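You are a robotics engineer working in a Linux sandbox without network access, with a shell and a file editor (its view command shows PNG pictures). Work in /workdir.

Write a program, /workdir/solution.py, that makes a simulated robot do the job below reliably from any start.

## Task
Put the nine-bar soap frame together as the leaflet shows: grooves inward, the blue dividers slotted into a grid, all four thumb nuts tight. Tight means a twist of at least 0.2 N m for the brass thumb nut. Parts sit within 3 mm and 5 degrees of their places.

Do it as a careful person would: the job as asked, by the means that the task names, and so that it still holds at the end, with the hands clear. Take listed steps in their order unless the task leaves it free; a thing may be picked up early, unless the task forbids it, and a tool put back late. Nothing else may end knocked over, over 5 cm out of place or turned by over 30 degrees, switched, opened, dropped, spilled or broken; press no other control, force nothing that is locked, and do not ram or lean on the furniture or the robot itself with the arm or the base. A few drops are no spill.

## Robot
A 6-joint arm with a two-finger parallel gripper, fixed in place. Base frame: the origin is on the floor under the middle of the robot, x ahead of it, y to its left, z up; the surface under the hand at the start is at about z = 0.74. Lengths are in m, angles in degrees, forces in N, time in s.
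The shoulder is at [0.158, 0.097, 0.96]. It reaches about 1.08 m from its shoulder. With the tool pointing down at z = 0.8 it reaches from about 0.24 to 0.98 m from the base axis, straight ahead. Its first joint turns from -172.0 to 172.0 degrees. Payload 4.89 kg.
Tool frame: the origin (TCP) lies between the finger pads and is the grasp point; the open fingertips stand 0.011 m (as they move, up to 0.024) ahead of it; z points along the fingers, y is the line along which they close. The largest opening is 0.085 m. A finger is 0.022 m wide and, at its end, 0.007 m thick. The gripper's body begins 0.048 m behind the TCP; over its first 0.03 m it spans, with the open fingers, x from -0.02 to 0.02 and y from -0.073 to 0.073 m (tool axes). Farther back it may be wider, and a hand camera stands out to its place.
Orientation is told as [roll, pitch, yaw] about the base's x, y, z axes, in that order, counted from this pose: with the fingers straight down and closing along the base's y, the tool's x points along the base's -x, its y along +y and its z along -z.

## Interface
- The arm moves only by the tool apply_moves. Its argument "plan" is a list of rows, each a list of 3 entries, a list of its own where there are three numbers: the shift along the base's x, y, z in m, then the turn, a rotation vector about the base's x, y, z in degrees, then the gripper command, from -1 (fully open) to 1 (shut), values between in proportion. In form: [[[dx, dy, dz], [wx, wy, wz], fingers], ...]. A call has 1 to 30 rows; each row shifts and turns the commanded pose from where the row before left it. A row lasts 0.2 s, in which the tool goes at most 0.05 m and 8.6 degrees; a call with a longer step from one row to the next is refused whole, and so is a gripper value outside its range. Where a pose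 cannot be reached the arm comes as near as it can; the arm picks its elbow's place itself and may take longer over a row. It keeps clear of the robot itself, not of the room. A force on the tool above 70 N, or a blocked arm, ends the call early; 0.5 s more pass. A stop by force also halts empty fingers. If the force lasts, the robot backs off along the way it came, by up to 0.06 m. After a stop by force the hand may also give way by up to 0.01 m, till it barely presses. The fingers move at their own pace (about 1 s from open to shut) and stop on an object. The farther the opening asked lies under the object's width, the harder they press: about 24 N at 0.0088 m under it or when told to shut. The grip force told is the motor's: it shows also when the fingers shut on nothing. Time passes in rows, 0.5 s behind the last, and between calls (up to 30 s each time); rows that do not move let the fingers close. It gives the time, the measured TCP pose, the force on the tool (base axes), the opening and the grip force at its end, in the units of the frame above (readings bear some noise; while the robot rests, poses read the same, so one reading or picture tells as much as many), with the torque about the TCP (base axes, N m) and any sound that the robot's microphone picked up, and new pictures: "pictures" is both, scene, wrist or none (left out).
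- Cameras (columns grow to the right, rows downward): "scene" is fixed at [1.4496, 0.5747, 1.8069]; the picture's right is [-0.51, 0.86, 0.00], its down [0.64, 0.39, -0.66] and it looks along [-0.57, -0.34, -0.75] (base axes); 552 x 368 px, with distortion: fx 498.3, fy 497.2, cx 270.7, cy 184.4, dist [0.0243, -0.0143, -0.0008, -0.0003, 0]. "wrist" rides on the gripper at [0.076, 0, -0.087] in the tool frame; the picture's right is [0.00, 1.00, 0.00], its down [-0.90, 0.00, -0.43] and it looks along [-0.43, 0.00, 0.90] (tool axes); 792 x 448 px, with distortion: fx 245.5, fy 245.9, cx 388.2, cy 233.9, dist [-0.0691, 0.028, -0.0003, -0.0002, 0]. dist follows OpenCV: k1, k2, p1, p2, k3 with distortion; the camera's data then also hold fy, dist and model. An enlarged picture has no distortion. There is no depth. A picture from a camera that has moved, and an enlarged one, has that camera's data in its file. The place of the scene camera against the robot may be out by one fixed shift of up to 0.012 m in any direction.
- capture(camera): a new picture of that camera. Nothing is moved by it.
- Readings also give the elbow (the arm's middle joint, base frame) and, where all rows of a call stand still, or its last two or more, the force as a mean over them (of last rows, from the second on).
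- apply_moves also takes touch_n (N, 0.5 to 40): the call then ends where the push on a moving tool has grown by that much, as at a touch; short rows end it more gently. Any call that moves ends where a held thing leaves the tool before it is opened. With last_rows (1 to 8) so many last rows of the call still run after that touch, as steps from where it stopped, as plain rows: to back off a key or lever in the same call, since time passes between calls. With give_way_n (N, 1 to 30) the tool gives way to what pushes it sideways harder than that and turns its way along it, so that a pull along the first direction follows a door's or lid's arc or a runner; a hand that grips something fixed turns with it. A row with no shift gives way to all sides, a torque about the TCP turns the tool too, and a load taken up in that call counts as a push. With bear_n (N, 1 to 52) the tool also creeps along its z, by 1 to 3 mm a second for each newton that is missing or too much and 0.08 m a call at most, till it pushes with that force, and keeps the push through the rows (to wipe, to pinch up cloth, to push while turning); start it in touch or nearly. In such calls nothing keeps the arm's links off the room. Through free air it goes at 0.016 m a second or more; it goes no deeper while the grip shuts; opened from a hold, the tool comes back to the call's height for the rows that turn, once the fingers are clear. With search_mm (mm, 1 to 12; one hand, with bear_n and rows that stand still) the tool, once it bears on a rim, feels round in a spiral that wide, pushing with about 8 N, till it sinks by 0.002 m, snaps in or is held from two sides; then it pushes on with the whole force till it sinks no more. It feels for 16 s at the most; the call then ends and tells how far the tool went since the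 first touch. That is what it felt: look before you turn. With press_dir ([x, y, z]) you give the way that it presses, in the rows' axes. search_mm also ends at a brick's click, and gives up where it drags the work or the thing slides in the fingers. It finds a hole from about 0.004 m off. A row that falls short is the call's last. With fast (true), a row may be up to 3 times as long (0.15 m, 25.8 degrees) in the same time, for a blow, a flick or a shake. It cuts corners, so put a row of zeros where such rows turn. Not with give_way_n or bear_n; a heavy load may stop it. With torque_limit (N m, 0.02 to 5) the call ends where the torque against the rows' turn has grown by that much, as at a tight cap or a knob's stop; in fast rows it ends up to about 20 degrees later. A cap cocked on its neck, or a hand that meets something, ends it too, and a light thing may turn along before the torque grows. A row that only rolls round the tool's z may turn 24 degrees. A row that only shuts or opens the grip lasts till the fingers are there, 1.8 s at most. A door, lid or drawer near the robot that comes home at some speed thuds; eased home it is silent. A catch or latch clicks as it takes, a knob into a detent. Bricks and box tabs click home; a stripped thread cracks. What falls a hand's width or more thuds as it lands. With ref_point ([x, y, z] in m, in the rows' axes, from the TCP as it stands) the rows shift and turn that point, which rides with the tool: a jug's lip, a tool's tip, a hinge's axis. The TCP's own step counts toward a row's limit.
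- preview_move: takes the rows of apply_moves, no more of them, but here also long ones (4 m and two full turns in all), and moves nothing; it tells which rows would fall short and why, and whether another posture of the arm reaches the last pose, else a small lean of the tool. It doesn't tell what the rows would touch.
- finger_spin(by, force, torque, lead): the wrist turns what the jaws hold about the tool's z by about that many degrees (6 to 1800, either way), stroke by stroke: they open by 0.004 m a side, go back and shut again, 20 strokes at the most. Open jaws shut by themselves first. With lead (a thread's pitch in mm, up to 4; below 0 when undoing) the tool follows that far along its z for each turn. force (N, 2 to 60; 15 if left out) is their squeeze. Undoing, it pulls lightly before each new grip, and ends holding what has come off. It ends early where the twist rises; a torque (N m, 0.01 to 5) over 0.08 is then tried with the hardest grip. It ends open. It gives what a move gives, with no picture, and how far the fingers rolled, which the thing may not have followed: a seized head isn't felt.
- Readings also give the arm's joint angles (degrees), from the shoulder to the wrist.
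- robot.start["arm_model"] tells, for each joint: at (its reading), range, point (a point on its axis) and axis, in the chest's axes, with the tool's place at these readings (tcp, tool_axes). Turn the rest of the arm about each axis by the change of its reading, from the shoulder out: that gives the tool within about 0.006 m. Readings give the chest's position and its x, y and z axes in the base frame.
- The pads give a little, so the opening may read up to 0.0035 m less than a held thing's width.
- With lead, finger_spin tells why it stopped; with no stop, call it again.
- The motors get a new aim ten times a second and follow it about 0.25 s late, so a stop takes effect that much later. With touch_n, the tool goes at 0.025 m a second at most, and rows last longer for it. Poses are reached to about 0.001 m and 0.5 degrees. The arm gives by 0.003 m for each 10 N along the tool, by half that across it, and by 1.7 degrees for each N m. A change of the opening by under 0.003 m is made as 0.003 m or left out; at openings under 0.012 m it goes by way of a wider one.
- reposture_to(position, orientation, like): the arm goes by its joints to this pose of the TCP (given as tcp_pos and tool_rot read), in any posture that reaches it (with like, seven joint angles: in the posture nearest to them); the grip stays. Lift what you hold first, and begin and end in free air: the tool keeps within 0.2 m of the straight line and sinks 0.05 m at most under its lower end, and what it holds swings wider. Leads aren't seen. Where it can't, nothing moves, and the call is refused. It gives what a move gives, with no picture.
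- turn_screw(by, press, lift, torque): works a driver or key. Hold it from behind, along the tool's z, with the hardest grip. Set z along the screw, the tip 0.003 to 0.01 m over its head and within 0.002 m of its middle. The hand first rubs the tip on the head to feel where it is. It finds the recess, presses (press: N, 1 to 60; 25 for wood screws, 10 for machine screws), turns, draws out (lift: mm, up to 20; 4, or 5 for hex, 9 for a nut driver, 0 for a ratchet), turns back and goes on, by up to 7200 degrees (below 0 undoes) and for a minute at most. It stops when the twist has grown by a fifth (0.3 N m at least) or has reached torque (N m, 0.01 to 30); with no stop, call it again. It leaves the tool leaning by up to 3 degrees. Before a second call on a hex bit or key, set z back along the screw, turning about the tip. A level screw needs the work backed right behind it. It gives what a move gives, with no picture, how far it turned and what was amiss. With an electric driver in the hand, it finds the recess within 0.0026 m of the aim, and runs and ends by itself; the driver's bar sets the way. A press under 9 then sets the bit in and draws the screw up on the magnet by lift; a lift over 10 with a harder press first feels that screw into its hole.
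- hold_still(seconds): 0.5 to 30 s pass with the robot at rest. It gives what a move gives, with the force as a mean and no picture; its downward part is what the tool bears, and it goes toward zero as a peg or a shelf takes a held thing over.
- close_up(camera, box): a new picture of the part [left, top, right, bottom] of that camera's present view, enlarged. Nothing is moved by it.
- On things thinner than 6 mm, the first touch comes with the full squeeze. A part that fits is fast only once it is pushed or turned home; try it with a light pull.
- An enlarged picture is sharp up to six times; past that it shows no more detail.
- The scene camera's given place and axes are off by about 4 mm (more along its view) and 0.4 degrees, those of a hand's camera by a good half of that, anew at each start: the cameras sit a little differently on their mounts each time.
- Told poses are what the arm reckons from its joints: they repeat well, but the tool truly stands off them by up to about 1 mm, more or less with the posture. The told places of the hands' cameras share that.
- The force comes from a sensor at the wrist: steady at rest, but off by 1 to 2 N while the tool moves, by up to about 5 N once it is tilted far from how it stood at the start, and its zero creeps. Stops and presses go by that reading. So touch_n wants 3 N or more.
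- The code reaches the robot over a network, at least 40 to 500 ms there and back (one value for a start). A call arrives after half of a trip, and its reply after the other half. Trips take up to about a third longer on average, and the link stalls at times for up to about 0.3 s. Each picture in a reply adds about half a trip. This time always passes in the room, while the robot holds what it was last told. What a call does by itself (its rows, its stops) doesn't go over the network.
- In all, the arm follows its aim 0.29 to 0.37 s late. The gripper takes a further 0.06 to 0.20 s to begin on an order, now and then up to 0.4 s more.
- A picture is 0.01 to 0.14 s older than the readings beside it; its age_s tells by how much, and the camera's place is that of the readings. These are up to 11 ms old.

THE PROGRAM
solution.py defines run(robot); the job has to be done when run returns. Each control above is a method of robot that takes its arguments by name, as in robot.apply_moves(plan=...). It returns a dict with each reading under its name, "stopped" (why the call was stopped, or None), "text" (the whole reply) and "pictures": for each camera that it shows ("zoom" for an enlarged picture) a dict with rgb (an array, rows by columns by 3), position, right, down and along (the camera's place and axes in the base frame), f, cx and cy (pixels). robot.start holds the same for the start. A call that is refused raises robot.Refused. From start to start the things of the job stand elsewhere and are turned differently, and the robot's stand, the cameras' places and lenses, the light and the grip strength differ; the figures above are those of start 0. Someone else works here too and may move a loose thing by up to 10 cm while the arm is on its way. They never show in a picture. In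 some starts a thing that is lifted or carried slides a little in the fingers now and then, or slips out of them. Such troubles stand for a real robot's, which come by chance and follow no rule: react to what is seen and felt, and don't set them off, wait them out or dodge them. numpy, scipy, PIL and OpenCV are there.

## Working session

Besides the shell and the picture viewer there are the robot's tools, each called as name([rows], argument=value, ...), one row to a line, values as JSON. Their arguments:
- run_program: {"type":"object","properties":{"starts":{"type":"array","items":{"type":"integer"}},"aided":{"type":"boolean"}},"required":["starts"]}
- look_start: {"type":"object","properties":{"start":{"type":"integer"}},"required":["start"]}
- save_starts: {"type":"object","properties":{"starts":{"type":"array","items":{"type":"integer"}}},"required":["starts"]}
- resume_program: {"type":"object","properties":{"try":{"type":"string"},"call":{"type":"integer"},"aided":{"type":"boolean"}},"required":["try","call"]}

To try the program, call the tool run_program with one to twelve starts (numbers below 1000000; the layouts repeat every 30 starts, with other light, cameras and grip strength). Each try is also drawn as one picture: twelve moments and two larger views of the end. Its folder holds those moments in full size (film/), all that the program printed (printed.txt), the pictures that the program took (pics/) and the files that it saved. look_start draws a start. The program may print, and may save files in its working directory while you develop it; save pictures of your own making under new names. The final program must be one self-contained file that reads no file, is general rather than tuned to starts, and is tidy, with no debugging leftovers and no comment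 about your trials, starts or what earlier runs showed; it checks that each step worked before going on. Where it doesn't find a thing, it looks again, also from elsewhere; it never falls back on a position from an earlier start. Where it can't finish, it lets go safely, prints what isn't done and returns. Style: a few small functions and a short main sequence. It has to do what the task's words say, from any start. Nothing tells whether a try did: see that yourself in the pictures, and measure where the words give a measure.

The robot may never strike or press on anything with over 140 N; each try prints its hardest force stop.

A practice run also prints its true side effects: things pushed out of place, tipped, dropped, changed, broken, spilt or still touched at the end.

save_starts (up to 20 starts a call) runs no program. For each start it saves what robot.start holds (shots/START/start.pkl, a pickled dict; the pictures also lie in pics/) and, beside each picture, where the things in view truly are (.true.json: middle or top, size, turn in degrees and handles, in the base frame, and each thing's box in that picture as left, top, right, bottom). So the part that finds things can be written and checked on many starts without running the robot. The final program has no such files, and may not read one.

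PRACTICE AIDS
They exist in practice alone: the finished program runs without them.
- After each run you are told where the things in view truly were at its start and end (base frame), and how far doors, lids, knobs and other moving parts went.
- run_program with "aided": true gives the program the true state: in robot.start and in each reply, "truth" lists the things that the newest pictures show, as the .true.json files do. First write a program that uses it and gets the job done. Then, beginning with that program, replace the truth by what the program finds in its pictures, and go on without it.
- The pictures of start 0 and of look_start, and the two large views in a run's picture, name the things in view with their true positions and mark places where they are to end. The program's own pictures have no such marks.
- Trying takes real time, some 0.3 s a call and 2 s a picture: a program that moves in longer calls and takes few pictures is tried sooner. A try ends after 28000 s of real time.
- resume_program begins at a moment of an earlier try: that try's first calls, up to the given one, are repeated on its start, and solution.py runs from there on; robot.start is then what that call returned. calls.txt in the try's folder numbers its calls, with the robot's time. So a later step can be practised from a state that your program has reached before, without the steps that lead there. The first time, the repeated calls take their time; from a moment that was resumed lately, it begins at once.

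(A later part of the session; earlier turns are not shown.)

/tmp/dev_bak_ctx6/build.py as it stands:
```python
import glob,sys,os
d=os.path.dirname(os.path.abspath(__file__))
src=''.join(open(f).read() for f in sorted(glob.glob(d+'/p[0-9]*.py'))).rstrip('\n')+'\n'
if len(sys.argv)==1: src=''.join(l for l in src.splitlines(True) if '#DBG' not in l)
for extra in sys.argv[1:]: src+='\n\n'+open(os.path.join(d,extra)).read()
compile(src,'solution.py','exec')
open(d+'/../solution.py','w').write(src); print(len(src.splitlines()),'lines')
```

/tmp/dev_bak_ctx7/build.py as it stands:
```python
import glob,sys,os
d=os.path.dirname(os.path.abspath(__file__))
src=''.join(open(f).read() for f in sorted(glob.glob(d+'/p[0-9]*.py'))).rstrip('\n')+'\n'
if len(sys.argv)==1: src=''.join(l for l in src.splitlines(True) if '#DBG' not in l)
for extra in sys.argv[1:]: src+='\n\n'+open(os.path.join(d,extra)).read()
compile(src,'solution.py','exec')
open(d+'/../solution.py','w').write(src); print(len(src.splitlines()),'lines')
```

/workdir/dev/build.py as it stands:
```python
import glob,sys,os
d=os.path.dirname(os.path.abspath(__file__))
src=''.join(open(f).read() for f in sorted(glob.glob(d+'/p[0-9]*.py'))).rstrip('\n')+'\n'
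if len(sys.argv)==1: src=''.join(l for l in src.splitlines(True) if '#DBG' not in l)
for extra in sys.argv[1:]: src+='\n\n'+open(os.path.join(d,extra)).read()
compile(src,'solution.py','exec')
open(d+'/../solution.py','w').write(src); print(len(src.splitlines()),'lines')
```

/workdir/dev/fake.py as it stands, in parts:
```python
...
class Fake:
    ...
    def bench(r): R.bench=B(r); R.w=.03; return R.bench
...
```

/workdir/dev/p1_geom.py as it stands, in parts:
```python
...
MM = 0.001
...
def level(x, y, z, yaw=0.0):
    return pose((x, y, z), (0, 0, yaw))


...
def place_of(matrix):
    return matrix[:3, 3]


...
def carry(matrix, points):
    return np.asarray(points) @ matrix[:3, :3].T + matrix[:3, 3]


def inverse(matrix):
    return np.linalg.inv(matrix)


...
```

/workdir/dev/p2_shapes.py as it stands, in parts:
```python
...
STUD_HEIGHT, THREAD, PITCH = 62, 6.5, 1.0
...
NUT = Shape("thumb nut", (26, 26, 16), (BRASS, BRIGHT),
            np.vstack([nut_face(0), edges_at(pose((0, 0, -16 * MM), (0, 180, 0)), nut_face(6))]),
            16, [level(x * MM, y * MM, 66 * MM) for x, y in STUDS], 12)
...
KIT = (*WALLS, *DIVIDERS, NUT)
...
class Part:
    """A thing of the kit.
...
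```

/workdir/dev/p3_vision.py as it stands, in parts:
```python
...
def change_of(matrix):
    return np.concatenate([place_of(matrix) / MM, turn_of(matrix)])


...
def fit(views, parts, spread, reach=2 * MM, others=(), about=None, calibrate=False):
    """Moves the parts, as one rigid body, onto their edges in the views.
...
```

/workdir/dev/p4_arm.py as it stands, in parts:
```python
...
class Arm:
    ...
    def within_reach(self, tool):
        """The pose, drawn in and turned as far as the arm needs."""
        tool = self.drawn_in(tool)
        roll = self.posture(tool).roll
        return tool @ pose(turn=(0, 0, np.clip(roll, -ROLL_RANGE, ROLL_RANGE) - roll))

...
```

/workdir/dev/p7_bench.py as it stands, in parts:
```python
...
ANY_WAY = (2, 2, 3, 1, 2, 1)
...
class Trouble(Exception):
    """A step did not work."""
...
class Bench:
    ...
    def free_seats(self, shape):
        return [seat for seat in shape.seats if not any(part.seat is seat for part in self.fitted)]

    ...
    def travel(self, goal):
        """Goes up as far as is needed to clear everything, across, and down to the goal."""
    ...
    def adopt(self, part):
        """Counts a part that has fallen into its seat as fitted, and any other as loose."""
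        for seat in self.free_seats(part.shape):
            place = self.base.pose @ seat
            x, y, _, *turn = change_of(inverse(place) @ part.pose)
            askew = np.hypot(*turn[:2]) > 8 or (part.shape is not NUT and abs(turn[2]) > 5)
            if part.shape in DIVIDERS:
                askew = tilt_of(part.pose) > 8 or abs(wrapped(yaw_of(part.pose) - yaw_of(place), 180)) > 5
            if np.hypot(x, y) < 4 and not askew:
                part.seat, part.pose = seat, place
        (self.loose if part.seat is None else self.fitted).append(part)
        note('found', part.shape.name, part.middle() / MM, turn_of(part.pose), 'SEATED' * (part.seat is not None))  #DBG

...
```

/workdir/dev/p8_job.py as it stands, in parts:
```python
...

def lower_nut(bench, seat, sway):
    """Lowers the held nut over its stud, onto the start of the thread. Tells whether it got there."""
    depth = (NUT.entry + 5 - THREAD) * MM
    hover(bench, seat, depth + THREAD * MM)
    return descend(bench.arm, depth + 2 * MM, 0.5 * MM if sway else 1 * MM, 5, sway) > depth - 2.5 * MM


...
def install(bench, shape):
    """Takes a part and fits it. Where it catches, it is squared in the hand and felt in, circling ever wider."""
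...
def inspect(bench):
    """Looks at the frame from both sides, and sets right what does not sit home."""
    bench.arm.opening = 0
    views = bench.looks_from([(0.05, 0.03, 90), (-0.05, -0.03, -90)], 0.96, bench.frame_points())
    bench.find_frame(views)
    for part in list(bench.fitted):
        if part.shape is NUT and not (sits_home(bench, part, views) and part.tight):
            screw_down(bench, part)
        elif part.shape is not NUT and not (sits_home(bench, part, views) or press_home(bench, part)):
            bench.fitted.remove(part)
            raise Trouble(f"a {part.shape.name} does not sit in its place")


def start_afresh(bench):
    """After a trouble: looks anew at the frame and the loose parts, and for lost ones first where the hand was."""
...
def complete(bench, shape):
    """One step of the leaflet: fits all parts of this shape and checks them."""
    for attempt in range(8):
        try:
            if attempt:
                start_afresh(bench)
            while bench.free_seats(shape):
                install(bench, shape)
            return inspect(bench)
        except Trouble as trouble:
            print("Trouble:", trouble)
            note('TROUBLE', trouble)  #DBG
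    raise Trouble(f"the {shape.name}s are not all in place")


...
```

```bash
cd /workdir/dev; python3 - <<'E'
s=open('p8_job.py').read()
s=s.replace("""            bench.fitted.remove(part)
            raise Trouble(f"a {part.shape.name} does not sit in its place")
""","""            bench.fitted.remove(part)
            bench.loose.append(Part(part.shape, part.pose))
            fit(views, bench.loose[-1:], ANY_WAY, 4 * MM)
            raise Trouble(f"a {part.shape.name} does not sit in its place")
""")
s=s.replace("""            while bench.free_seats(shape):
                install(bench, shape)
            return inspect(bench)
""","""            for kind in KIT[:KIT.index(shape) + 1]:
                while bench.free_seats(kind):
                    install(bench, kind)
            return inspect(bench)
""")
s=s.replace('''def lower_nut(bench, seat, sway):
    """Lowers the held nut over its stud, onto the start of the thread. Tells whether it got there."""
    depth = (NUT.entry + 5 - THREAD) * MM
''','''def carry_round(bench, seat):
    """Carries the held nut to its corner round the outside of the frame: it could not be got out of a cell."""
    (x, y, _), (end, side, _) = carry(inverse(bench.base.pose), place_of(bench.arm.aim)), place_of(seat)
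    lane, end = np.copysign(0.135, y), np.copysign(0.18, end)
    for corner in [(x, lane), (end, lane), (end, side)] if lane * side < 0 or abs(y) < 0.1 else []:
        bench.travel(bench.arm.within_reach(bench.base.pose @ level(*corner, 0.1) @ inverse(bench.held.grip)))


def lower_nut(bench, seat, sway):
    """Lowers the held nut over its stud, onto the start of the thread. Tells whether it got there."""
    depth = (NUT.entry + 5 - THREAD) * MM
    carry_round(bench, seat)
''')
open('p8_job.py','w').write(s)
s=open('p7_bench.py').read()
s=s.replace("x, y, _, *turn = change_of(inverse(place) @ part.pose)","x, y, z, *turn = change_of(inverse(place) @ part.pose)")
s=s.replace("if np.hypot(x, y) < 4 and not askew:","if np.hypot(x, y) < 4 and z < 10 and not askew:")
open('p7_bench.py','w').write(s)
E
time python3 fake.py 2>&1 | cut -c1-200
```

```text
0 t=597 n=203 lw lw(0,8,6)r49c11 lw ew ew ld ld sd sd tn tn tn tn
1 t=630 n=214 lw(0,-4,0)r53c4 lw(-45,44,-6)r6c58 lw ew ew(-15,0,6)r9c9 ew ld ld sd sd tn tn tn tn(0,0,20)r9c15
2 t=568 n=195 lw lw(0,8,0)r49c8 ew(0,-4,0)r7c6 ew(0,-28,0)r17c28 ld ld sd sd tn tn tn tn
3 t=548 n=189 lw(0,-16,0)r40c16 lw(0,-36,0)r9c37 ew ew ld ld sd sd tn tn tn tn
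4 t=589 n=202 lw(0,-8,0)r49c8 lw(0,24,6)r29c26 lw ew ew ld ld sd sd tn tn tn tn
5 t=600 n=209 lw lw(0,20,-12)r8c27 lw ew(0,8,0)r52c8 ew(-45,0,0)r12c9 ew ld ld sd sd tn tn tn tn
6 t=560 n=193 lw(0,-8,0)r11c8 lw(0,20,0)r35c20 ew ew ld ld sd sd tn tn tn tn
7 t=564 n=193 lw(0,16,0)r40c16 lw(0,-36,0)r9c37 ew ew ld ld sd sd tn tn tn tn
8 t=569 n=194 lw lw(0,-8,0)r49c8 ew ew(0,-4,0)r6c7 ld ld sd sd tn tn tn tn
9 t=614 n=205 lw(0,-20,0)r9c22 lw(30,-36,12)r9c48 lw ew ('dragged', np.float64(0.03999617420600742)) ew ld ld sd sd tn tn tn tn
      slack 2(set_down)
10 t=602 n=204 lw lw ew ew(-45,16,-6)r5c46 ew ld ld sd sd tn tn tn tn
11 t=596 n=203 lw lw(0,-12,0)r45c12 ew ew(0,32,-6)r24c34 ew ld ld sd sd tn tn tn tn
12 t=552 n=192 lw lw(0,36,0)r9c37 ew ew ld ld sd sd tn tn tn tn
13 t=555 n=193 lw lw ew ew ld ld sd sd tn tn tn tn
14 t=558 n=192 lw lw(0,20,0)r35c20 ew ew ld ld sd sd tn tn tn tn
15 t=552 n=192 lw(0,-8,0)r49c8 lw(0,32,0)r14c32 ew ew(0,4,0)r6c8 ld ld sd sd tn tn tn tn
16 t=595 n=204 lw lw ew ew(0,-8,-6)r6c14 ew ld ld sd sd tn tn tn tn
17 t=598 n=204 lw lw ew ew(0,4,-6)r7c10 ew ld ld sd sd tn tn tn tn
18 t=571 n=195 lw lw ew ew(15,0,0)r13c3 ld ld sd sd(0,0,-6)r17c4 tn tn tn tn
19 t=586 n=199 lw lw ew ew ld ld sd sd tn tn tn tn
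20 t=597 n=204 lw lw(0,-8,12)r49c14 lw ew ew ld ld sd sd tn tn tn tn
      slack 2(set_down)
21 t=574 n=195 lw lw ew ew ld ld sd sd tn tn tn tn
22 t=565 n=195 lw lw(0,-4,0)r53c4 ew ew ld ld sd sd tn tn tn tn
23 t=560 n=193 lw lw(0,-4,0)r53c4 ew ew ld ld sd sd tn tn tn tn
24 t=597 n=203 lw lw(0,8,0)r49c8 ew ew(-30,0,0)r57c6 ew ld ld sd sd tn tn tn tn
25 t=593 n=205 lw(0,-8,0)r49c8 lw(0,28,0)r22c28 ew ew(0,0,-6)r57c4 ew ld ld sd sd tn tn tn tn
26 t=569 n=192 lw lw(0,-24,0)r29c24 ew ew(15,0,0)r11c3 ld ld sd sd tn tn tn tn
27 t=562 n=194 lw(0,-4,0)r14c4 lw(0,-24,0)r29c24 ew ew ld ld sd sd tn tn tn tn(0,0,5)r9c5
28 t=563 n=193 lw lw ew ew ld ld sd sd tn tn tn tn
29 t=565 n=193 lw lw(0,8,0)r49c8 ew ew ld ld sd sd tn tn tn tn
real	2m42.202s
user	5m15.339s
sys	0m0.403s
```

```bash
cd /workdir/dev; python3 build.py x_log.py
```

```text
1788 lines
```

run_program(starts=[0,1,2,3,4,5,6,8,9,11,12,17], aided=true)

```text
start 0: the program ran to its end; ended at 2748 s after 900 calls; force stops 0; side effects: none; picture: runs/025_start0/film.png
truly, at the start (base frame, m): frame base middle [0.694, 0.068, 0.779], turned 177.0 degrees; long wall middle [0.903, 0.129, 0.765], turned 93.0 degrees; end wall middle [0.893, -0.103, 0.765], turned 176.0 degrees; long divider strip middle [0.485, 0.083, 0.78], turned -94.0 degrees; short divider strip middle [0.418, 0.088, 0.78], turned -94.0 degrees; long wall middle [1.004, 0.155, 0.765], turned 68.0 degrees; end wall middle [0.422, -0.074, 0.765], turned 11.0 degrees; long divider strip middle [0.451, 0.086, 0.78], turned -94.0 degrees; short divider strip middle [0.384, 0.091, 0.78], turned -94.0 degrees; brass thumb nut middle [0.743, 0.214, 0.748], turned -160.0 degrees; brass thumb nut middle [0.446, 0.251, 0.748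], turned 159.0 degrees; brass thumb nut middle [0.576, 0.263, 0.748], turned 24.0 degrees; brass thumb nut middle [0.509, 0.245, 0.748], turned 71.0 degrees; leaflet middle [0.652, -0.242, 0.873], turned -179.0 degrees; divider holder middle [0.434, 0.087, 0.752], turned 176.0 degrees
truly, at the end (base frame, m): frame base middle [0.694, 0.068, 0.779], turned 177.0 degrees; long wall middle [0.69, -0.02, 0.781], turned -3.0 degrees; end wall middle [0.582, 0.073, 0.781], turned -93.0 degrees; long divider strip middle [0.696, 0.093, 0.788], turned 177.0 degrees; short divider strip middle [0.7, 0.12, 0.774], turned 177.0 degrees; long wall middle [0.7, 0.157, 0.781], turned 177.0 degrees; end wall middle [0.808, 0.06, 0.781], turned 87.0 degrees; long divider strip middle [0.693, 0.041, 0.788], turned 177.0 degrees; short divider strip middle [0.704, 0.16, 0.838], turned 177.0 degrees; brass thumb nut middle [0.743, 0.214, 0.748], turned -160.0 degrees; brass thumb nut middle [0.446, 0.251, 0.748], turned 159.0 degrees; brass thumb nut middle [0.576, 0.263, 0.748], turned 24.0 degrees; brass thumb nut middle [0.509, 0.245, 0.748], turned 71.0 degrees; divider holder middle [0.436, 0.087, 0.752], turned 176.0 degrees; leaflet middle [0.652, -0.242, 0.873], turned -179.0 degrees
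Trouble: the short divider does not go into its place
Trouble: the arm was stopped on its way: stopped in row 8: the held thing left the tool; the commanded pose is now the measured one
Trouble: the short divider is no longer in the hand
Trouble: the short divider does not go into its place
Trouble: the short divider does not go into its place
Trouble: the short divider does not go into its place
Trouble: the short divider does not go into its place
Trouble: the short divider does not go into its place
Stopped: the short dividers are not all in place. Not done: the short dividers, thumb nuts

start 1: the program ran to its end; ended at 2167 s after 505 calls; force stops 0; side effects: none; picture: runs/025_start1/film.png
truly, at the start (base frame, m): frame base middle [0.785, 0.023, 0.779], turned -179.0 degrees; long wall middle [0.974, 0.051, 0.765], turned 90.0 degrees; end wall middle [0.941, -0.14, 0.765], turned 2.0 degrees; long divider strip middle [0.593, 0.037, 0.78], turned -97.0 degrees; short divider strip middle [0.526, 0.045, 0.78], turned -97.0 degrees; long wall middle [1.131, 0.044, 0.765], turned 98.0 degrees; end wall middle [0.601, -0.104, 0.765], turned 178.0 degrees; long divider strip middle [0.559, 0.041, 0.78], turned -97.0 degrees; short divider strip middle [0.493, 0.049, 0.78], turned -97.0 degrees; brass thumb nut middle [1.059, 0.06, 0.748], turned -146.0 degrees; brass thumb nut middle [0.882, 0.176, 0.748], turned -16.0 degrees; brass thumb nut middle [0.714, 0.209, 0.748], turned -41.0 degrees; brass thumb nut middle [0.562, 0.212, 0.748], turned 3.0 degrees; divider holder middle [0.542, 0.043, 0.752], turned 173.0 degrees
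truly, at the end (base frame, m): frame base middle [0.785, 0.024, 0.779], turned -179.0 degrees; long wall middle [0.786, -0.064, 0.781], turned 1.0 degrees; end wall middle [0.673, 0.024, 0.781], turned -89.0 degrees; long divider strip middle [0.785, 0.05, 0.788], turned -180.0 degrees; short divider strip middle [0.75, 0.023, 0.788], turned 91.0 degrees; long wall middle [0.784, 0.112, 0.781], turned -179.0 degrees; end wall middle [0.898, 0.025, 0.781], turned 91.0 degrees; long divider strip middle [0.786, -0.002, 0.788], turned 0.0 degrees; short divider strip middle [0.82, 0.024, 0.788], turned 91.0 degrees; brass thumb nut middle [0.827, 0.139, 0.755], turned 97.0 degrees; brass thumb nut middle [0.915, 0.114, 0.814], turned 26.0 degrees; brass thumb nut middle [0.653, 0.11, 0.814], turned -145.0 degrees; brass thumb nut middle [0.917, -0.062, 0.814], turned 55.0 degrees; leaflet middle [0.759, -0.294, 0.873], turned 173.0 degrees; divider holder middle [0.545, 0.042, 0.752], turned 173.0 degrees
Trouble: the arm was stopped on its way: it fell short
Trouble: a thumb nut does not get tight
Trouble: a thumb nut does not get tight
Trouble: a thumb nut does not get tight
Trouble: the arm was stopped on its way: stopped in row 14: the held thing left the tool; the commanded pose is now the measured one
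Trouble: the fingers did not get hold of the thumb nut
Trouble: no thumb nut is to be seen within reach
Trouble: no thumb nut is to be seen within reach
Trouble: no thumb nut is to be seen within reach
Stopped: the thumb nuts are not all in place. Not done: the thumb nuts

start 2: the program ran to its end; ended at 3487 s after 532 calls; force stops 0; side effects: none; picture: runs/025_start2/film.png
truly, at the start (base frame, m): frame base middle [0.728, 0.042, 0.779], turned 180.0 degrees; long wall middle [0.95, 0.072, 0.765], turned 87.0 degrees; end wall middle [1.072, -0.086, 0.765], turned 79.0 degrees; long divider strip middle [0.53, 0.037, 0.78], turned -90.0 degrees; short divider strip middle [0.463, 0.037, 0.78], turned -90.0 degrees; long wall middle [1.01, 0.04, 0.765], turned 90.0 degrees; end wall middle [0.609, -0.106, 0.765], turned 175.0 degrees; long divider strip middle [0.496, 0.037, 0.78], turned -90.0 degrees; short divider strip middle [0.429, 0.037, 0.78], turned -90.0 degrees; brass thumb nut middle [0.777, -0.102, 0.748], turned 120.0 degrees; brass thumb nut middle [0.836, 0.205, 0.748], turned -143.0 degrees; brass thumb nut middle [0.542, 0.216, 0.748], turned -71.0 degrees; brass thumb nut middle [0.727, 0.204, 0.748], turned 82.0 degrees; leaflet middle [0.724, -0.26, 0.873], turned -176.0 degrees; divider holder middle [0.479, 0.037, 0.752], turned -180.0 degrees
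truly, at the end (base frame, m): frame base middle [0.727, 0.042, 0.779], turned 180.0 degrees; long wall middle [0.728, -0.046, 0.781], turned 0.0 degrees; end wall middle [0.841, 0.042, 0.781], turned 90.0 degrees; long divider strip middle [0.728, 0.067, 0.788], turned 0.0 degrees; short divider strip middle [0.693, 0.042, 0.788], turned 90.0 degrees; long wall middle [0.728, 0.13, 0.781], turned 180.0 degrees; end wall middle [0.615, 0.042, 0.781], turned -90.0 degrees; long divider strip middle [0.728, 0.015, 0.788], turned 0.0 degrees; short divider strip middle [0.763, 0.042, 0.788], turned 90.0 degrees; brass thumb nut middle [0.596, -0.046, 0.814], turned 170.0 degrees; brass thumb nut middle [0.858, 0.13, 0.814], turned 50.0 degrees; brass thumb nut middle [0.596, 0.13, 0.814], turned -116.0 degrees; brass thumb nut middle [0.858, -0.046, 0.814], turned 34.0 degrees; rose clay soap bar middle [1.181, 0.13, 0.77], turned 178.0 degrees; rose clay soap bar middle [1.179, 0.19, 0.77], turned -179.0 degrees; rose clay soap bar middle [1.186, 0.07, 0.77], turned 179.0 degrees
Trouble: a thumb nut does not get tight
Trouble: a thumb nut does not get tight
Trouble: a thumb nut does not get tight
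Trouble: the thumb nut is no longer in the hand
Trouble: a thumb nut does not get tight
Trouble: a thumb nut does not get tight
Trouble: a thumb nut does not get tight
Trouble: a thumb nut does not get tight
Stopped: the thumb nuts are not all in place. Not done: the thumb nuts

start 3: the program ran to its end; ended at 1889 s after 508 calls; force stops 0; side effects: bm nut0 is still touched; picture: runs/025_start3/film.png
truly, at the start (base frame, m): frame base middle [0.74, 0.047, 0.779], turned 180.0 degrees; long wall middle [1.104, 0.024, 0.765], turned -92.0 degrees; end wall middle [0.765, -0.116, 0.765], turned -8.0 degrees; long divider strip middle [0.55, 0.111, 0.78], turned -96.0 degrees; short divider strip middle [0.483, 0.117, 0.78], turned -96.0 degrees; long wall middle [1.042, 0.036, 0.765], turned 82.0 degrees; end wall middle [0.515, -0.101, 0.765], turned 4.0 degrees; long divider strip middle [0.516, 0.114, 0.78], turned -96.0 degrees; short divider strip middle [0.449, 0.121, 0.78], turned -96.0 degrees; brass thumb nut middle [0.967, 0.051, 0.748], turned 167.0 degrees; brass thumb nut middle [0.833, 0.196, 0.748], turned -23.0 degrees; brass thumb nut middle [0.929, 0.203, 0.748], turned -33.0 degrees; brass thumb nut middle [0.924, -0.065, 0.748], turned 41.0 degrees; leaflet middle [0.78, -0.319, 0.873], turned 176.0 degrees
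truly, at the end (base frame, m): frame base middle [0.74, 0.047, 0.779], turned -180.0 degrees; long wall middle [0.74, -0.041, 0.781], turned 0.0 degrees; end wall middle [0.627, 0.048, 0.781], turned -90.0 degrees; long divider strip middle [0.74, 0.074, 0.788], turned 0.0 degrees; short divider strip middle [0.774, 0.047, 0.788], turned 90.0 degrees; long wall middle [0.74, 0.136, 0.781], turned 0.0 degrees; end wall middle [0.853, 0.048, 0.781], turned 90.0 degrees; long divider strip middle [0.74, 0.022, 0.788], turned 0.0 degrees; short divider strip middle [0.705, 0.047, 0.788], turned -90.0 degrees; brass thumb nut middle [0.739, 0.039, 1.064], turned -117.0 degrees; brass thumb nut middle [0.608, 0.135, 0.814], turned -161.0 degrees; brass thumb nut middle [0.87, 0.136, 0.814], turned -9.0 degrees; brass thumb nut middle [0.912, -0.073, 0.753], turned 52.0 degrees; divider holder middle [0.501, 0.115, 0.752], turned 174.0 degrees; leaflet middle [0.78, -0.319, 0.873], turned 176.0 degrees
Trouble: the arm was stopped on its way: stopped in row 11: the held thing left the tool; the commanded pose is now the measured one
Trouble: the short divider is no longer in the hand
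Trouble: a thumb nut does not get tight
Trouble: a thumb nut does not get tight
Trouble: there is no room to set the thumb nut down
Trouble: there is no room to set the thumb nut down
Trouble: there is no room to set the thumb nut down
Trouble: there is no room to set the thumb nut down
Trouble: there is no room to set the thumb nut down
Trouble: there is no room to set the thumb nut down
Stopped: the thumb nuts are not all in place. Not done: the thumb nuts
Trouble: there is no room to set the thumb nut down

start 4: the program ran to its end; ended at 1550 s after 423 calls; force stops 0; side effects: none; picture: runs/025_start4/film.png
truly, at the start (base frame, m): frame base middle [0.79, 0.047, 0.779], turned 180.0 degrees; long wall middle [1.001, 0.067, 0.765], turned 92.0 degrees; end wall middle [0.857, -0.106, 0.765], turned -1.0 degrees; long divider strip middle [0.596, 0.051, 0.78], turned -99.0 degrees; short divider strip middle [0.53, 0.062, 0.78], turned -99.0 degrees; long wall middle [1.076, 0.061, 0.765], turned 76.0 degrees; end wall middle [0.579, -0.124, 0.765], turned -8.0 degrees; long divider strip middle [0.562, 0.057, 0.78], turned -99.0 degrees; short divider strip middle [0.496, 0.067, 0.78], turned -99.0 degrees; brass thumb nut middle [0.768, 0.198, 0.748], turned -169.0 degrees; brass thumb nut middle [0.701, 0.208, 0.748], turned 100.0 degrees; brass thumb nut middle [0.853, 0.206, 0.748], turned 1.0 degrees; brass thumb nut middle [0.581, 0.231, 0.748], turned 140.0 degrees; divider holder middle [0.546, 0.059, 0.752], turned 171.0 degrees
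truly, at the end (base frame, m): frame base middle [0.79, 0.048, 0.779], turned -180.0 degrees; long wall middle [0.791, -0.04, 0.781], turned 0.0 degrees; end wall middle [0.904, 0.048, 0.781], turned 90.0 degrees; long divider strip middle [0.791, 0.023, 0.788], turned 180.0 degrees; short divider strip middle [0.826, 0.048, 0.788], turned 90.0 degrees; long wall middle [0.791, 0.136, 0.781], turned 180.0 degrees; end wall middle [0.678, 0.049, 0.781], turned -90.0 degrees; long divider strip middle [0.791, 0.074, 0.788], turned 180.0 degrees; short divider strip middle [0.756, 0.048, 0.788], turned 90.0 degrees; brass thumb nut middle [0.659, -0.04, 0.814], turned -154.0 degrees; brass thumb nut middle [0.921, -0.04, 0.814], turned -180.0 degrees; brass thumb nut middle [0.659, 0.136, 0.814], turned 19.0 degrees; brass thumb nut middle [0.921, 0.136, 0.814], turned -123.0 degrees; divider holder middle [0.548, 0.059, 0.752], turned 171.0 degrees; leaflet middle [0.789, -0.287, 0.873], turned 173.0 degrees
Trouble: no short divider is to be seen within reach
The frame is together, and all four thumb nuts are tight.

start 5: the program ran to its end; ended at 1456 s after 402 calls; force stops 0; side effects: none; picture: runs/025_start5/film.png
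truly, at the start (base frame, m): frame base middle [0.756, -0.099, 0.779], turned 179.0 degrees; long wall middle [0.941, -0.094, 0.765], turned 90.0 degrees; end wall middle [0.979, -0.201, 0.765], turned -91.0 degrees; long divider strip middle [0.546, -0.098, 0.78], turned -90.0 degrees; short divider strip middle [0.479, -0.098, 0.78], turned -90.0 degrees; long wall middle [1.061, -0.116, 0.765], turned 109.0 degrees; end wall middle [0.521, -0.25, 0.765], turned -3.0 degrees; long divider strip middle [0.512, -0.098, 0.78], turned -90.0 degrees; short divider strip middle [0.445, -0.098, 0.78], turned -90.0 degrees; brass thumb nut middle [0.719, 0.066, 0.748], turned -41.0 degrees; brass thumb nut middle [0.713, -0.248, 0.748], turned 172.0 degrees; brass thumb nut middle [0.564, 0.048, 0.748], turned -140.0 degrees; brass thumb nut middle [0.628, 0.061, 0.748], turned -100.0 degrees; leaflet middle [0.694, -0.395, 0.873], turned 178.0 degrees; divider holder middle [0.495, -0.098, 0.752], turned -180.0 degrees
truly, at the end (base frame, m): frame base middle [0.756, -0.099, 0.779], turned 179.0 degrees; long wall middle [0.755, -0.187, 0.781], turned -1.0 degrees; end wall middle [0.645, -0.096, 0.781], turned -91.0 degrees; long divider strip middle [0.759, -0.073, 0.788], turned 179.0 degrees; short divider strip middle [0.723, -0.098, 0.788], turned -91.0 degrees; long wall middle [0.759, -0.01, 0.781], turned 179.0 degrees; end wall middle [0.87, -0.102, 0.781], turned 89.0 degrees; long divider strip middle [0.757, -0.125, 0.788], turned 179.0 degrees; short divider strip middle [0.793, -0.1, 0.788], turned 89.0 degrees; brass thumb nut middle [0.628, -0.008, 0.814], turned 81.0 degrees; brass thumb nut middle [0.889, -0.014, 0.814], turned -158.0 degrees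; brass thumb nut middle [0.623, -0.184, 0.814], turned 102.0 degrees; brass thumb nut middle [0.885, -0.19, 0.814], turned -32.0 degrees; leaflet middle [0.694, -0.395, 0.873], turned 178.0 degrees; divider holder middle [0.497, -0.098, 0.752], turned -180.0 degrees; rose clay soap bar middle [1.181, -0.02, 0.77], turned 178.0 degrees
The frame is together, and all four thumb nuts are tight.

start 6: the program ran to its end; ended at 1563 s after 391 calls; force stops 0; side effects: none; picture: runs/025_start6/film.png
truly, at the start (base frame, m): frame base middle [0.795, 0.003, 0.779], turned -175.0 degrees; long wall middle [1.002, -0.016, 0.765], turned 92.0 degrees; end wall middle [0.839, -0.181, 0.765], turned -21.0 degrees; long divider strip middle [0.58, -0.007, 0.78], turned -81.0 degrees; short divider strip middle [0.514, -0.018, 0.78], turned -81.0 degrees; long wall middle [1.054, 0.029, 0.765], turned 87.0 degrees; end wall middle [0.649, -0.18, 0.765], turned -158.0 degrees; long divider strip middle [0.546, -0.013, 0.78], turned -81.0 degrees; short divider strip middle [0.48, -0.024, 0.78], turned -81.0 degrees; brass thumb nut middle [0.831, 0.178, 0.748], turned 92.0 degrees; brass thumb nut middle [0.895, 0.17, 0.748], turned 93.0 degrees; brass thumb nut middle [0.568, 0.151, 0.748], turned -60.0 degrees; brass thumb nut middle [0.639, 0.153, 0.748], turned 118.0 degrees
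truly, at the end (base frame, m): frame base middle [0.795, 0.003, 0.779], turned -175.0 degrees; long wall middle [0.803, -0.084, 0.781], turned 5.0 degrees; end wall middle [0.908, 0.013, 0.781], turned 95.0 degrees; long divider strip middle [0.794, 0.03, 0.788], turned 5.0 degrees; short divider strip middle [0.831, 0.006, 0.788], turned 95.0 degrees; long wall middle [0.788, 0.091, 0.781], turned -175.0 degrees; end wall middle [0.683, -0.006, 0.781], turned -85.0 degrees; long divider strip middle [0.799, -0.023, 0.788], turned -175.0 degrees; short divider strip middle [0.761, 0.001, 0.788], turned 95.0 degrees; brass thumb nut middle [0.933, -0.073, 0.814], turned -102.0 degrees; brass thumb nut middle [0.672, -0.095, 0.814], turned -104.0 degrees; brass thumb nut middle [0.657, 0.08, 0.814], turned -20.0 degrees; brass thumb nut middle [0.918, 0.102, 0.814], turned 26.0 degrees; divider holder middle [0.533, -0.015, 0.752], turned -171.0 degrees; leaflet middle [0.788, -0.346, 0.873], turned -179.0 degrees
The frame is together, and all four thumb nuts are tight.

start 8: the program ran to its end; ended at 1486 s after 375 calls; force stops 0; side effects: none; picture: runs/025_start8/film.png
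truly, at the start (base frame, m): frame base middle [0.707, -0.115, 0.779], turned -180.0 degrees; long wall middle [1.005, -0.1, 0.765], turned 84.0 degrees; end wall middle [0.777, -0.26, 0.765], turned 0.0 degrees; long divider strip middle [0.526, -0.15, 0.78], turned -93.0 degrees; short divider strip middle [0.459, -0.146, 0.78], turned -93.0 degrees; long wall middle [0.934, -0.169, 0.765], turned 89.0 degrees; end wall middle [0.656, -0.308, 0.765], turned 177.0 degrees; long divider strip middle [0.492, -0.148, 0.78], turned -93.0 degrees; short divider strip middle [0.425, -0.144, 0.78], turned -93.0 degrees; brass thumb nut middle [0.586, 0.025, 0.748], turned 104.0 degrees; brass thumb nut middle [0.81, 0.024, 0.748], turned 92.0 degrees; brass thumb nut middle [0.44, -0.005, 0.748], turned -109.0 degrees; brass thumb nut middle [0.759, 0.035, 0.748], turned -57.0 degrees; leaflet middle [0.74, -0.445, 0.873], turned 177.0 degrees; divider holder middle [0.475, -0.147, 0.752], turned 177.0 degrees
truly, at the end (base frame, m): frame base middle [0.707, -0.115, 0.779], turned -180.0 degrees; long wall middle [0.706, -0.027, 0.781], turned -179.0 degrees; end wall middle [0.82, -0.114, 0.781], turned 91.0 degrees; long divider strip middle [0.708, -0.089, 0.788], turned -180.0 degrees; short divider strip middle [0.743, -0.114, 0.788], turned 91.0 degrees; long wall middle [0.708, -0.203, 0.781], turned 0.0 degrees; end wall middle [0.595, -0.115, 0.781], turned -89.0 degrees; long divider strip middle [0.708, -0.141, 0.788], turned -180.0 degrees; short divider strip middle [0.673, -0.115, 0.788], turned 91.0 degrees; brass thumb nut middle [0.576, -0.204, 0.814], turned 142.0 degrees; brass thumb nut middle [0.575, -0.028, 0.814], turned 139.0 degrees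; brass thumb nut middle [0.837, -0.026, 0.814], turned -54.0 degrees; brass thumb nut middle [0.838, -0.202, 0.814], turned 129.0 degrees; divider holder middle [0.477, -0.147, 0.752], turned 177.0 degrees; leaflet middle [0.74, -0.445, 0.873], turned 177.0 degrees; rose clay soap bar middle [1.129, -0.14, 0.77], turned -178.0 degrees
Trouble: no short divider is to be seen within reach
The frame is together, and all four thumb nuts are tight.

start 9: the program ran to its end; ended at 1982 s after 698 calls; force stops 0; side effects: none; picture: runs/025_start9/film.png
truly, at the start (base frame, m): frame base middle [0.852, -0.107, 0.779], turned -180.0 degrees; long wall middle [1.049, -0.13, 0.765], turned 93.0 degrees; end wall middle [0.886, -0.326, 0.765], turned -10.0 degrees; long divider strip middle [0.648, -0.105, 0.78], turned -83.0 degrees; short divider strip middle [0.581, -0.112, 0.78], turned -83.0 degrees; long wall middle [1.103, -0.19, 0.765], turned -86.0 degrees; end wall middle [0.685, -0.328, 0.765], turned 164.0 degrees; long divider strip middle [0.614, -0.109, 0.78], turned -83.0 degrees; short divider strip middle [0.547, -0.116, 0.78], turned -83.0 degrees; brass thumb nut middle [0.96, 0.035, 0.748], turned -110.0 degrees; brass thumb nut middle [0.573, 0.042, 0.748], turned 49.0 degrees; brass thumb nut middle [0.646, 0.052, 0.748], turned 24.0 degrees; brass thumb nut middle [0.794, 0.05, 0.748], turned -64.0 degrees; divider holder middle [0.597, -0.11, 0.752], turned -173.0 degrees
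truly, at the end (base frame, m): frame base middle [0.809, -0.107, 0.779], turned -180.0 degrees; long wall middle [0.809, -0.194, 0.781], turned 0.0 degrees; end wall middle [0.695, -0.107, 0.781], turned -90.0 degrees; long divider strip middle [0.808, -0.08, 0.788], turned 0.0 degrees; short divider strip middle [0.773, -0.107, 0.788], turned 90.0 degrees; long wall middle [0.808, -0.019, 0.781], turned -180.0 degrees; end wall middle [0.921, -0.106, 0.781], turned 90.0 degrees; long divider strip middle [0.808, -0.133, 0.788], turned -180.0 degrees; short divider strip middle [0.843, -0.106, 0.788], turned 90.0 degrees; brass thumb nut middle [0.661, -0.324, 0.75], turned 76.0 degrees; brass thumb nut middle [0.573, 0.042, 0.748], turned 49.0 degrees; brass thumb nut middle [0.678, -0.195, 0.814], turned -165.0 degrees; brass thumb nut middle [0.802, -0.304, 0.748], turned -92.0 degrees; leaflet middle [0.884, -0.478, 0.873], turned 180.0 degrees; divider holder middle [0.596, -0.109, 0.752], turned -178.0 degrees
Trouble: the short divider is no longer where it was seen
Trouble: no short divider is to be seen within reach
Trouble: the arm was stopped on its way: stopped in row 8: the held thing left the tool; the commanded pose is now the measured one
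Trouble: the arm was stopped on its way: stopped in row 4: the held thing left the tool; the commanded pose is now the measured one
Trouble: the arm was stopped on its way: stopped in row 17: the held thing left the tool; the commanded pose is now the measured one
Trouble: the thumb nut is no longer where it was seen
Trouble: the fingers did not get hold of the thumb nut
Trouble: the thumb nut does not go into its place
Trouble: the arm was stopped on its way: stopped in row 8: the held thing left the tool; the commanded pose is now the measured one
Trouble: the fingers did not get hold of the thumb nut
Stopped: the thumb nuts are not all in place. Not done: the thumb nuts

start 11: the program ran to its end; ended at 1730 s after 409 calls; force stops 0; side effects: none; picture: runs/025_start11/film.png
truly, at the start (base frame, m): frame base middle [0.726, -0.046, 0.779], turned -180.0 degrees; long wall middle [0.948, -0.056, 0.765], turned 97.0 degrees; end wall middle [1.096, -0.075, 0.765], turned -78.0 degrees; long divider strip middle [0.521, -0.076, 0.78], turned -85.0 degrees; short divider strip middle [0.455, -0.081, 0.78], turned -85.0 degrees; long wall middle [1.01, -0.142, 0.765], turned -87.0 degrees; end wall middle [0.689, -0.207, 0.765], turned 2.0 degrees; long divider strip middle [0.488, -0.079, 0.78], turned -85.0 degrees; short divider strip middle [0.421, -0.084, 0.78], turned -85.0 degrees; brass thumb nut middle [0.489, 0.081, 0.748], turned 164.0 degrees; brass thumb nut middle [0.903, 0.123, 0.748], turned 162.0 degrees; brass thumb nut middle [0.82, 0.118, 0.748], turned -77.0 degrees; brass thumb nut middle [0.439, 0.059, 0.748], turned 170.0 degrees; divider holder middle [0.471, -0.08, 0.752], turned -175.0 degrees
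truly, at the end (base frame, m): frame base middle [0.726, -0.046, 0.779], turned -180.0 degrees; long wall middle [0.727, -0.134, 0.781], turned 0.0 degrees; end wall middle [0.84, -0.046, 0.781], turned 90.0 degrees; long divider strip middle [0.728, -0.021, 0.788], turned 0.0 degrees; short divider strip middle [0.762, -0.046, 0.788], turned 90.0 degrees; long wall middle [0.726, 0.042, 0.781], turned -180.0 degrees; end wall middle [0.615, -0.046, 0.781], turned -90.0 degrees; long divider strip middle [0.728, -0.072, 0.788], turned 180.0 degrees; short divider strip middle [0.693, -0.046, 0.788], turned 90.0 degrees; brass thumb nut middle [0.489, 0.081, 0.748], turned 164.0 degrees; brass thumb nut middle [0.596, -0.135, 0.814], turned -29.0 degrees; brass thumb nut middle [0.858, -0.133, 0.814], turned 95.0 degrees; brass thumb nut middle [0.595, 0.041, 0.814], turned -157.0 degrees; divider holder middle [0.474, -0.08, 0.752], turned -175.0 degrees; leaflet middle [0.746, -0.403, 0.873], turned 171.0 degrees
Trouble: the short divider is no longer where it was seen
Trouble: no short divider is to be seen within reach
Trouble: no thumb nut is to be seen within reach
Trouble: no thumb nut is to be seen within reach
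Trouble: no thumb nut is to be seen within reach
Trouble: no thumb nut is to be seen within reach
Trouble: no thumb nut is to be seen within reach
Trouble: no thumb nut is to be seen within reach
Trouble: no thumb nut is to be seen within reach
Trouble: no thumb nut is to be seen within reach
Stopped: the thumb nuts are not all in place. Not done: the thumb nuts

start 12: the program ran to its end; ended at 1554 s after 428 calls; force stops 0; side effects: none; picture: runs/025_start12/film.png
truly, at the start (base frame, m): frame base middle [0.726, 0.035, 0.779], turned -179.0 degrees; long wall middle [0.941, 0.055, 0.765], turned 102.0 degrees; end wall middle [0.901, -0.139, 0.765], turned -162.0 degrees; long divider strip middle [0.528, 0.017, 0.78], turned -88.0 degrees; short divider strip middle [0.461, 0.015, 0.78], turned -88.0 degrees; long wall middle [1.107, 0.02, 0.765], turned 91.0 degrees; end wall middle [0.706, -0.132, 0.765], turned -20.0 degrees; long divider strip middle [0.494, 0.016, 0.78], turned -88.0 degrees; short divider strip middle [0.427, 0.014, 0.78], turned -88.0 degrees; brass thumb nut middle [0.832, 0.226, 0.748], turned 88.0 degrees; brass thumb nut middle [0.774, 0.186, 0.748], turned -131.0 degrees; brass thumb nut middle [0.447, 0.178, 0.748], turned -26.0 degrees; brass thumb nut middle [0.635, 0.184, 0.748], turned -47.0 degrees; divider holder middle [0.477, 0.016, 0.752], turned -178.0 degrees; leaflet middle [0.694, -0.294, 0.873], turned -178.0 degrees
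truly, at the end (base frame, m): frame base middle [0.726, 0.035, 0.779], turned -179.0 degrees; long wall middle [0.728, -0.053, 0.781], turned 1.0 degrees; end wall middle [0.839, 0.037, 0.781], turned 91.0 degrees; long divider strip middle [0.727, 0.009, 0.788], turned -179.0 degrees; short divider strip middle [0.761, 0.035, 0.788], turned 91.0 degrees; long wall middle [0.725, 0.123, 0.781], turned -179.0 degrees; end wall middle [0.614, 0.033, 0.781], turned -89.0 degrees; long divider strip middle [0.726, 0.061, 0.788], turned -179.0 degrees; short divider strip middle [0.691, 0.034, 0.788], turned 91.0 degrees; brass thumb nut middle [0.859, -0.05, 0.814], turned -89.0 degrees; brass thumb nut middle [0.855, 0.126, 0.814], turned -96.0 degrees; brass thumb nut middle [0.593, 0.12, 0.814], turned -158.0 degrees; brass thumb nut middle [0.597, -0.056, 0.814], turned 19.0 degrees; divider holder middle [0.479, 0.016, 0.752], turned -178.0 degrees; leaflet middle [0.694, -0.294, 0.873], turned -178.0 degrees
Trouble: no short divider is to be seen within reach
Trouble: the thumb nut is no longer where it was seen
The frame is together, and all four thumb nuts are tight.

start 17: the program ran to its end; ended at 3983 s after 585 calls; force stops 0; side effects: none; picture: runs/025_start17/film.png
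truly, at the start (base frame, m): frame base middle [0.586, 0.35, 0.779], turned -46.0 degrees; long wall middle [0.442, 0.483, 0.765], turned -133.0 degrees; end wall middle [0.672, 0.549, 0.765], turned 125.0 degrees; long divider strip middle [0.716, 0.211, 0.78], turned 44.0 degrees; short divider strip middle [0.762, 0.163, 0.78], turned 44.0 degrees; long wall middle [0.513, 0.642, 0.765], turned 46.0 degrees; end wall middle [0.722, 0.417, 0.765], turned 142.0 degrees; long divider strip middle [0.74, 0.187, 0.78], turned 44.0 degrees; short divider strip middle [0.786, 0.138, 0.78], turned 44.0 degrees; brass thumb nut middle [0.313, 0.566, 0.748], turned 140.0 degrees; brass thumb nut middle [0.469, 0.232, 0.748], turned -109.0 degrees; brass thumb nut middle [0.376, 0.335, 0.748], turned -178.0 degrees; brass thumb nut middle [0.568, 0.169, 0.748], turned 136.0 degrees; rose clay soap bar middle [0.204, 0.602, 0.77], turned -47.0 degrees; rose clay soap bar middle [0.164, 0.558, 0.77], turned -44.0 degrees; rose clay soap bar middle [0.243, 0.648, 0.77], turned -46.0 degrees
truly, at the end (base frame, m): frame base middle [0.585, 0.349, 0.779], turned -46.0 degrees; long wall middle [0.649, 0.41, 0.781], turned 134.0 degrees; end wall middle [0.665, 0.267, 0.781], turned 44.0 degrees; long divider strip middle [0.568, 0.33, 0.788], turned -46.0 degrees; short divider strip middle [0.562, 0.374, 0.788], turned -136.0 degrees; long wall middle [0.522, 0.287, 0.781], turned -46.0 degrees; end wall middle [0.508, 0.43, 0.781], turned -136.0 degrees; long divider strip middle [0.605, 0.367, 0.788], turned -46.0 degrees; short divider strip middle [0.61, 0.323, 0.788], turned 44.0 degrees; brass thumb nut middle [0.613, 0.193, 0.814], turned -109.0 degrees; brass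 thumb nut middle [0.558, 0.504, 0.814], turned 92.0 degrees; brass thumb nut middle [0.431, 0.382, 0.814], turned -80.0 degrees; brass thumb nut middle [0.74, 0.315, 0.814], turned -115.0 degrees; divider holder middle [0.747, 0.178, 0.752], turned -47.0 degrees; leaflet middle [0.869, 0.573, 0.873], turned -43.0 degrees
Trouble: the arm was stopped on its way: stopped in row 5: the held thing left the tool; the commanded pose is now the measured one
Trouble: a thumb nut does not get tight
Trouble: a thumb nut does not get tight
Trouble: a thumb nut does not get tight
Trouble: a thumb nut does not get tight
Trouble: a thumb nut does not get tight
Trouble: a thumb nut does not get tight
Trouble: a thumb nut does not get tight
Trouble: a thumb nut does not get tight
Stopped: the thumb nuts are not all in place. Not done: the thumb nuts
```

```bash
cd /workdir; for s in 2 17 1; do echo == $s; grep -E "spin|on stud|TROUBLE" runs/025_start$s/log.txt | sed -E 's/ +/ /g' | cut -c1-200 | head -24; done
```

```text
== 2
[246] on stud 1.0 [-0.5 0.28 5.75 -0.06 0.02 -0. ]
[249] spin 1130.0 7 None [0.8595, 0.1289, 0.8367] [-0.8, 0.5, -155.5] 0.0384
[253] spin 1130.0 7 None [0.8592, 0.1297, 0.8346] [0.1, 0.4, -154.5] 0.0395
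[257] spin 893.0 7 None [0.8597, 0.1293, 0.8353] [-0.2, -0.7, -38.3] 0.0395
[259] spin 950.0 6 None [0.8595, 0.1295, 0.8347] [-0.1, 0.5, -155.9] 0.0388
[263] spin 950.0 6 None [0.8595, 0.1298, 0.835] [-0.1, -0.5, -154.7] 0.0388
[265] TROUBLE a thumb nut does not get tight
[297] on stud 1.0 [-0.43 0.2 3.86 0.19 -0.15 -0. ]
[301] spin 1130.0 7 None [0.5969, 0.1297, 0.8394] [0.5, -0.4, -155.2] 0.0384
[304] spin 1130.0 7 None [0.5972, 0.1296, 0.8348] [-0.5, -0.1, -155.3] 0.0395
[307] spin 950.0 6 None [0.5973, 0.1298, 0.8356] [-0.1, -0.2, -154.8] 0.0395
[310] spin 893.0 8 None [0.5971, 0.1295, 0.8355] [-0.1, -0.4, -38.6] 0.0395
[312] spin 928.0 8 None [0.597, 0.1297, 0.8353] [-0.1, 0.2, -74.3] 0.0384
[314] TROUBLE a thumb nut does not get tight
[350] on stud 1.0 [-0.65 0.37 6.09 -0.06 -0.11 -0. ]
[352] spin 1130.0 7 None [0.8588, -0.0469, 0.837] [-0.7, 0.1, -168.5] 0.0391
[356] spin 1130.0 7 None [0.859, -0.0468, 0.8333] [-0.7, 0.1, -168.1] 0.0391
[359] spin 950.0 6 None [0.8586, -0.0469, 0.8344] [-0.1, 0.3, -166.6] 0.0388
[362] spin 950.0 6 None [0.8589, -0.0468, 0.8352] [-0.2, -0.3, -166.6] 0.0388
[367] spin 1130.0 7 None [0.8591, -0.0478, 0.835] [-0.2, -0.1, -166.2] 0.0395
[369] TROUBLE a thumb nut does not get tight
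[383] TROUBLE the thumb nut is no longer in the hand
[424] on stud 1.0 [-0.23 0.41 5.17 -0.13 -0.05 0. ]
[426] spin 1130.0 7 None [0.5966, -0.0464, 0.8385] [0.9, -0.1, -174.7] 0.0391
== 17
[152] TROUBLE the arm was stopped on its way: stopped in row 5: the held thing left the tool; the commanded pose is now the measured one
[295] on stud 1.0 [ 0.32 0.29 6.06 -0.05 0.26 -0. ]
[298] spin 950.0 6 None [0.7411, 0.3166, 0.838] [-0.5, 0.2, -139.6] 0.0389
[303] spin 950.0 6 None [0.7409, 0.3169, 0.8352] [0.7, -0.1, -139.8] 0.0392
[307] spin 950.0 6 None [0.7404, 0.3166, 0.834] [0.5, -0.4, -139.0] 0.0383
[310] spin 804.0 8 None [0.7406, 0.3166, 0.8352] [-0.1, -0.5, 65.2] 0.0397
[312] spin 599.0 7 None [0.7404, 0.3166, 0.8354] [0.0, -0.3, 88.0] 0.0389
[314] TROUBLE a thumb nut does not get tight
[341] on stud 1.0 [ 0.13 0.15 3.88 -0.16 -0.05 -0. ]
[344] spin 950.0 6 None [0.4317, 0.3822, 0.8398] [0.5, -0.1, -123.6] 0.0392
[347] spin 950.0 6 None [0.4314, 0.3817, 0.8352] [-0.3, -0.6, -123.0] 0.0389
[350] spin 950.0 6 None [0.4322, 0.3827, 0.8368] [-0.3, 0.3, -122.3] 0.0383
[353] spin 950.0 6 None [0.4316, 0.3815, 0.8351] [-0.2, -0.7, -122.4] 0.0397
[356] spin 624.0 7 None [0.4318, 0.3818, 0.8356] [0.0, 0.3, 80.6] 0.0397
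[358] TROUBLE a thumb nut does not get tight
[389] on stud 1.0 [ 0.03 0.13 4.27 -0.16 0.04 -0. ]
[392] spin 950.0 6 None [0.5576, 0.504, 0.8392] [-0.3, 0.2, -120.2] 0.0383
[395] spin 950.0 6 None [0.5574, 0.5044, 0.8361] [0.8, 0.0, -119.8] 0.0389
[399] spin 950.0 6 None [0.5577, 0.5045, 0.8349] [0.0, -0.5, -120.5] 0.0392
[402] spin 950.0 6 None [0.5574, 0.5042, 0.8359] [0.0, -0.2, -119.9] 0.0381
[406] spin 950.0 6 None [0.5574, 0.5044, 0.8356] [-0.1, 0.0, -118.7] 0.0381
[408] TROUBLE a thumb nut does not get tight
[440] on stud 1.0 [ 0.54 0.19 5.85 0.08 0.34 -0. ]
[443] spin 950.0 6 None [0.6141, 0.1936, 0.8373] [0.4, -0.3, -149.0] 0.0389
== 1
[87] TROUBLE the arm was stopped on its way: it fell short
[302] on stud 1.0 [ 0.32 -0.3 5.13 0.08 -0.34 0. ]
[304] spin 1130.0 7 None [0.9166, -0.0634, 0.8379] [0.5, -0.7, -168.3] 0.0392
[309] spin 1130.0 7 None [0.9172, -0.0633, 0.8338] [0.0, -0.4, -168.3] 0.0389
[314] spin 950.0 6 None [0.9175, -0.063, 0.8352] [0.3, -0.2, -166.8] 0.0396
[320] spin 713.0 6 None [0.9167, -0.0632, 0.8347] [-0.1, -0.4, -50.9] 0.0396
[325] spin 625.0 7 None [0.9169, -0.0634, 0.8354] [0.0, -0.1, 36.5] 0.0396
[327] TROUBLE a thumb nut does not get tight
[357] on stud 1.0 [-0.17 0.12 5.57 0.09 -0.08 -0. ]
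[360] spin 1130.0 7 None [0.9145, 0.1133, 0.8375] [0.5, -0.2, -156.3] 0.0385
[363] spin 1130.0 7 None [0.9145, 0.1133, 0.8336] [0.8, -0.5, -156.8] 0.0389
[366] spin 750.0 7 None [0.9146, 0.1143, 0.8355] [-0.1, -0.4, -77.9] 0.0385
[369] spin 600.0 7 None [0.9147, 0.1134, 0.8348] [0.0, 0.3, 73.2] 0.0385
[372] spin 950.0 6 None [0.9153, 0.114, 0.8352] [0.1, -0.5, -155.6] 0.0382
[374] TROUBLE a thumb nut does not get tight
[407] on stud 1.0 [ 0.6 0.02 4.67 0.09 -0.13 -0. ]
[412] spin 1130.0 7 None [0.6526, 0.1102, 0.8393] [0.7, -0.4, -157.3] 0.0389
[415] spin 1130.0 7 None [0.6526, 0.1101, 0.8348] [0.1, -0.6, -157.4] 0.0389
[421] spin 950.0 6 None [0.6523, 0.11, 0.8354] [-0.1, 0.6, -155.6] 0.0396
[424] spin 893.0 7 None [0.6527, 0.1101, 0.8355] [0.0, -0.3, -39.6] 0.0396
[426] spin 591.0 7 None [0.6526, 0.1104, 0.835] [0.1, 0.3, 81.9] 0.0396
[428] TROUBLE a thumb nut does not get tight
[445] TROUBLE the arm was stopped on its way: stopped in row 14: the held thing left the tool; the commanded pose is now the measured one
[474] TROUBLE the fingers did not get hold of the thumb nut
```

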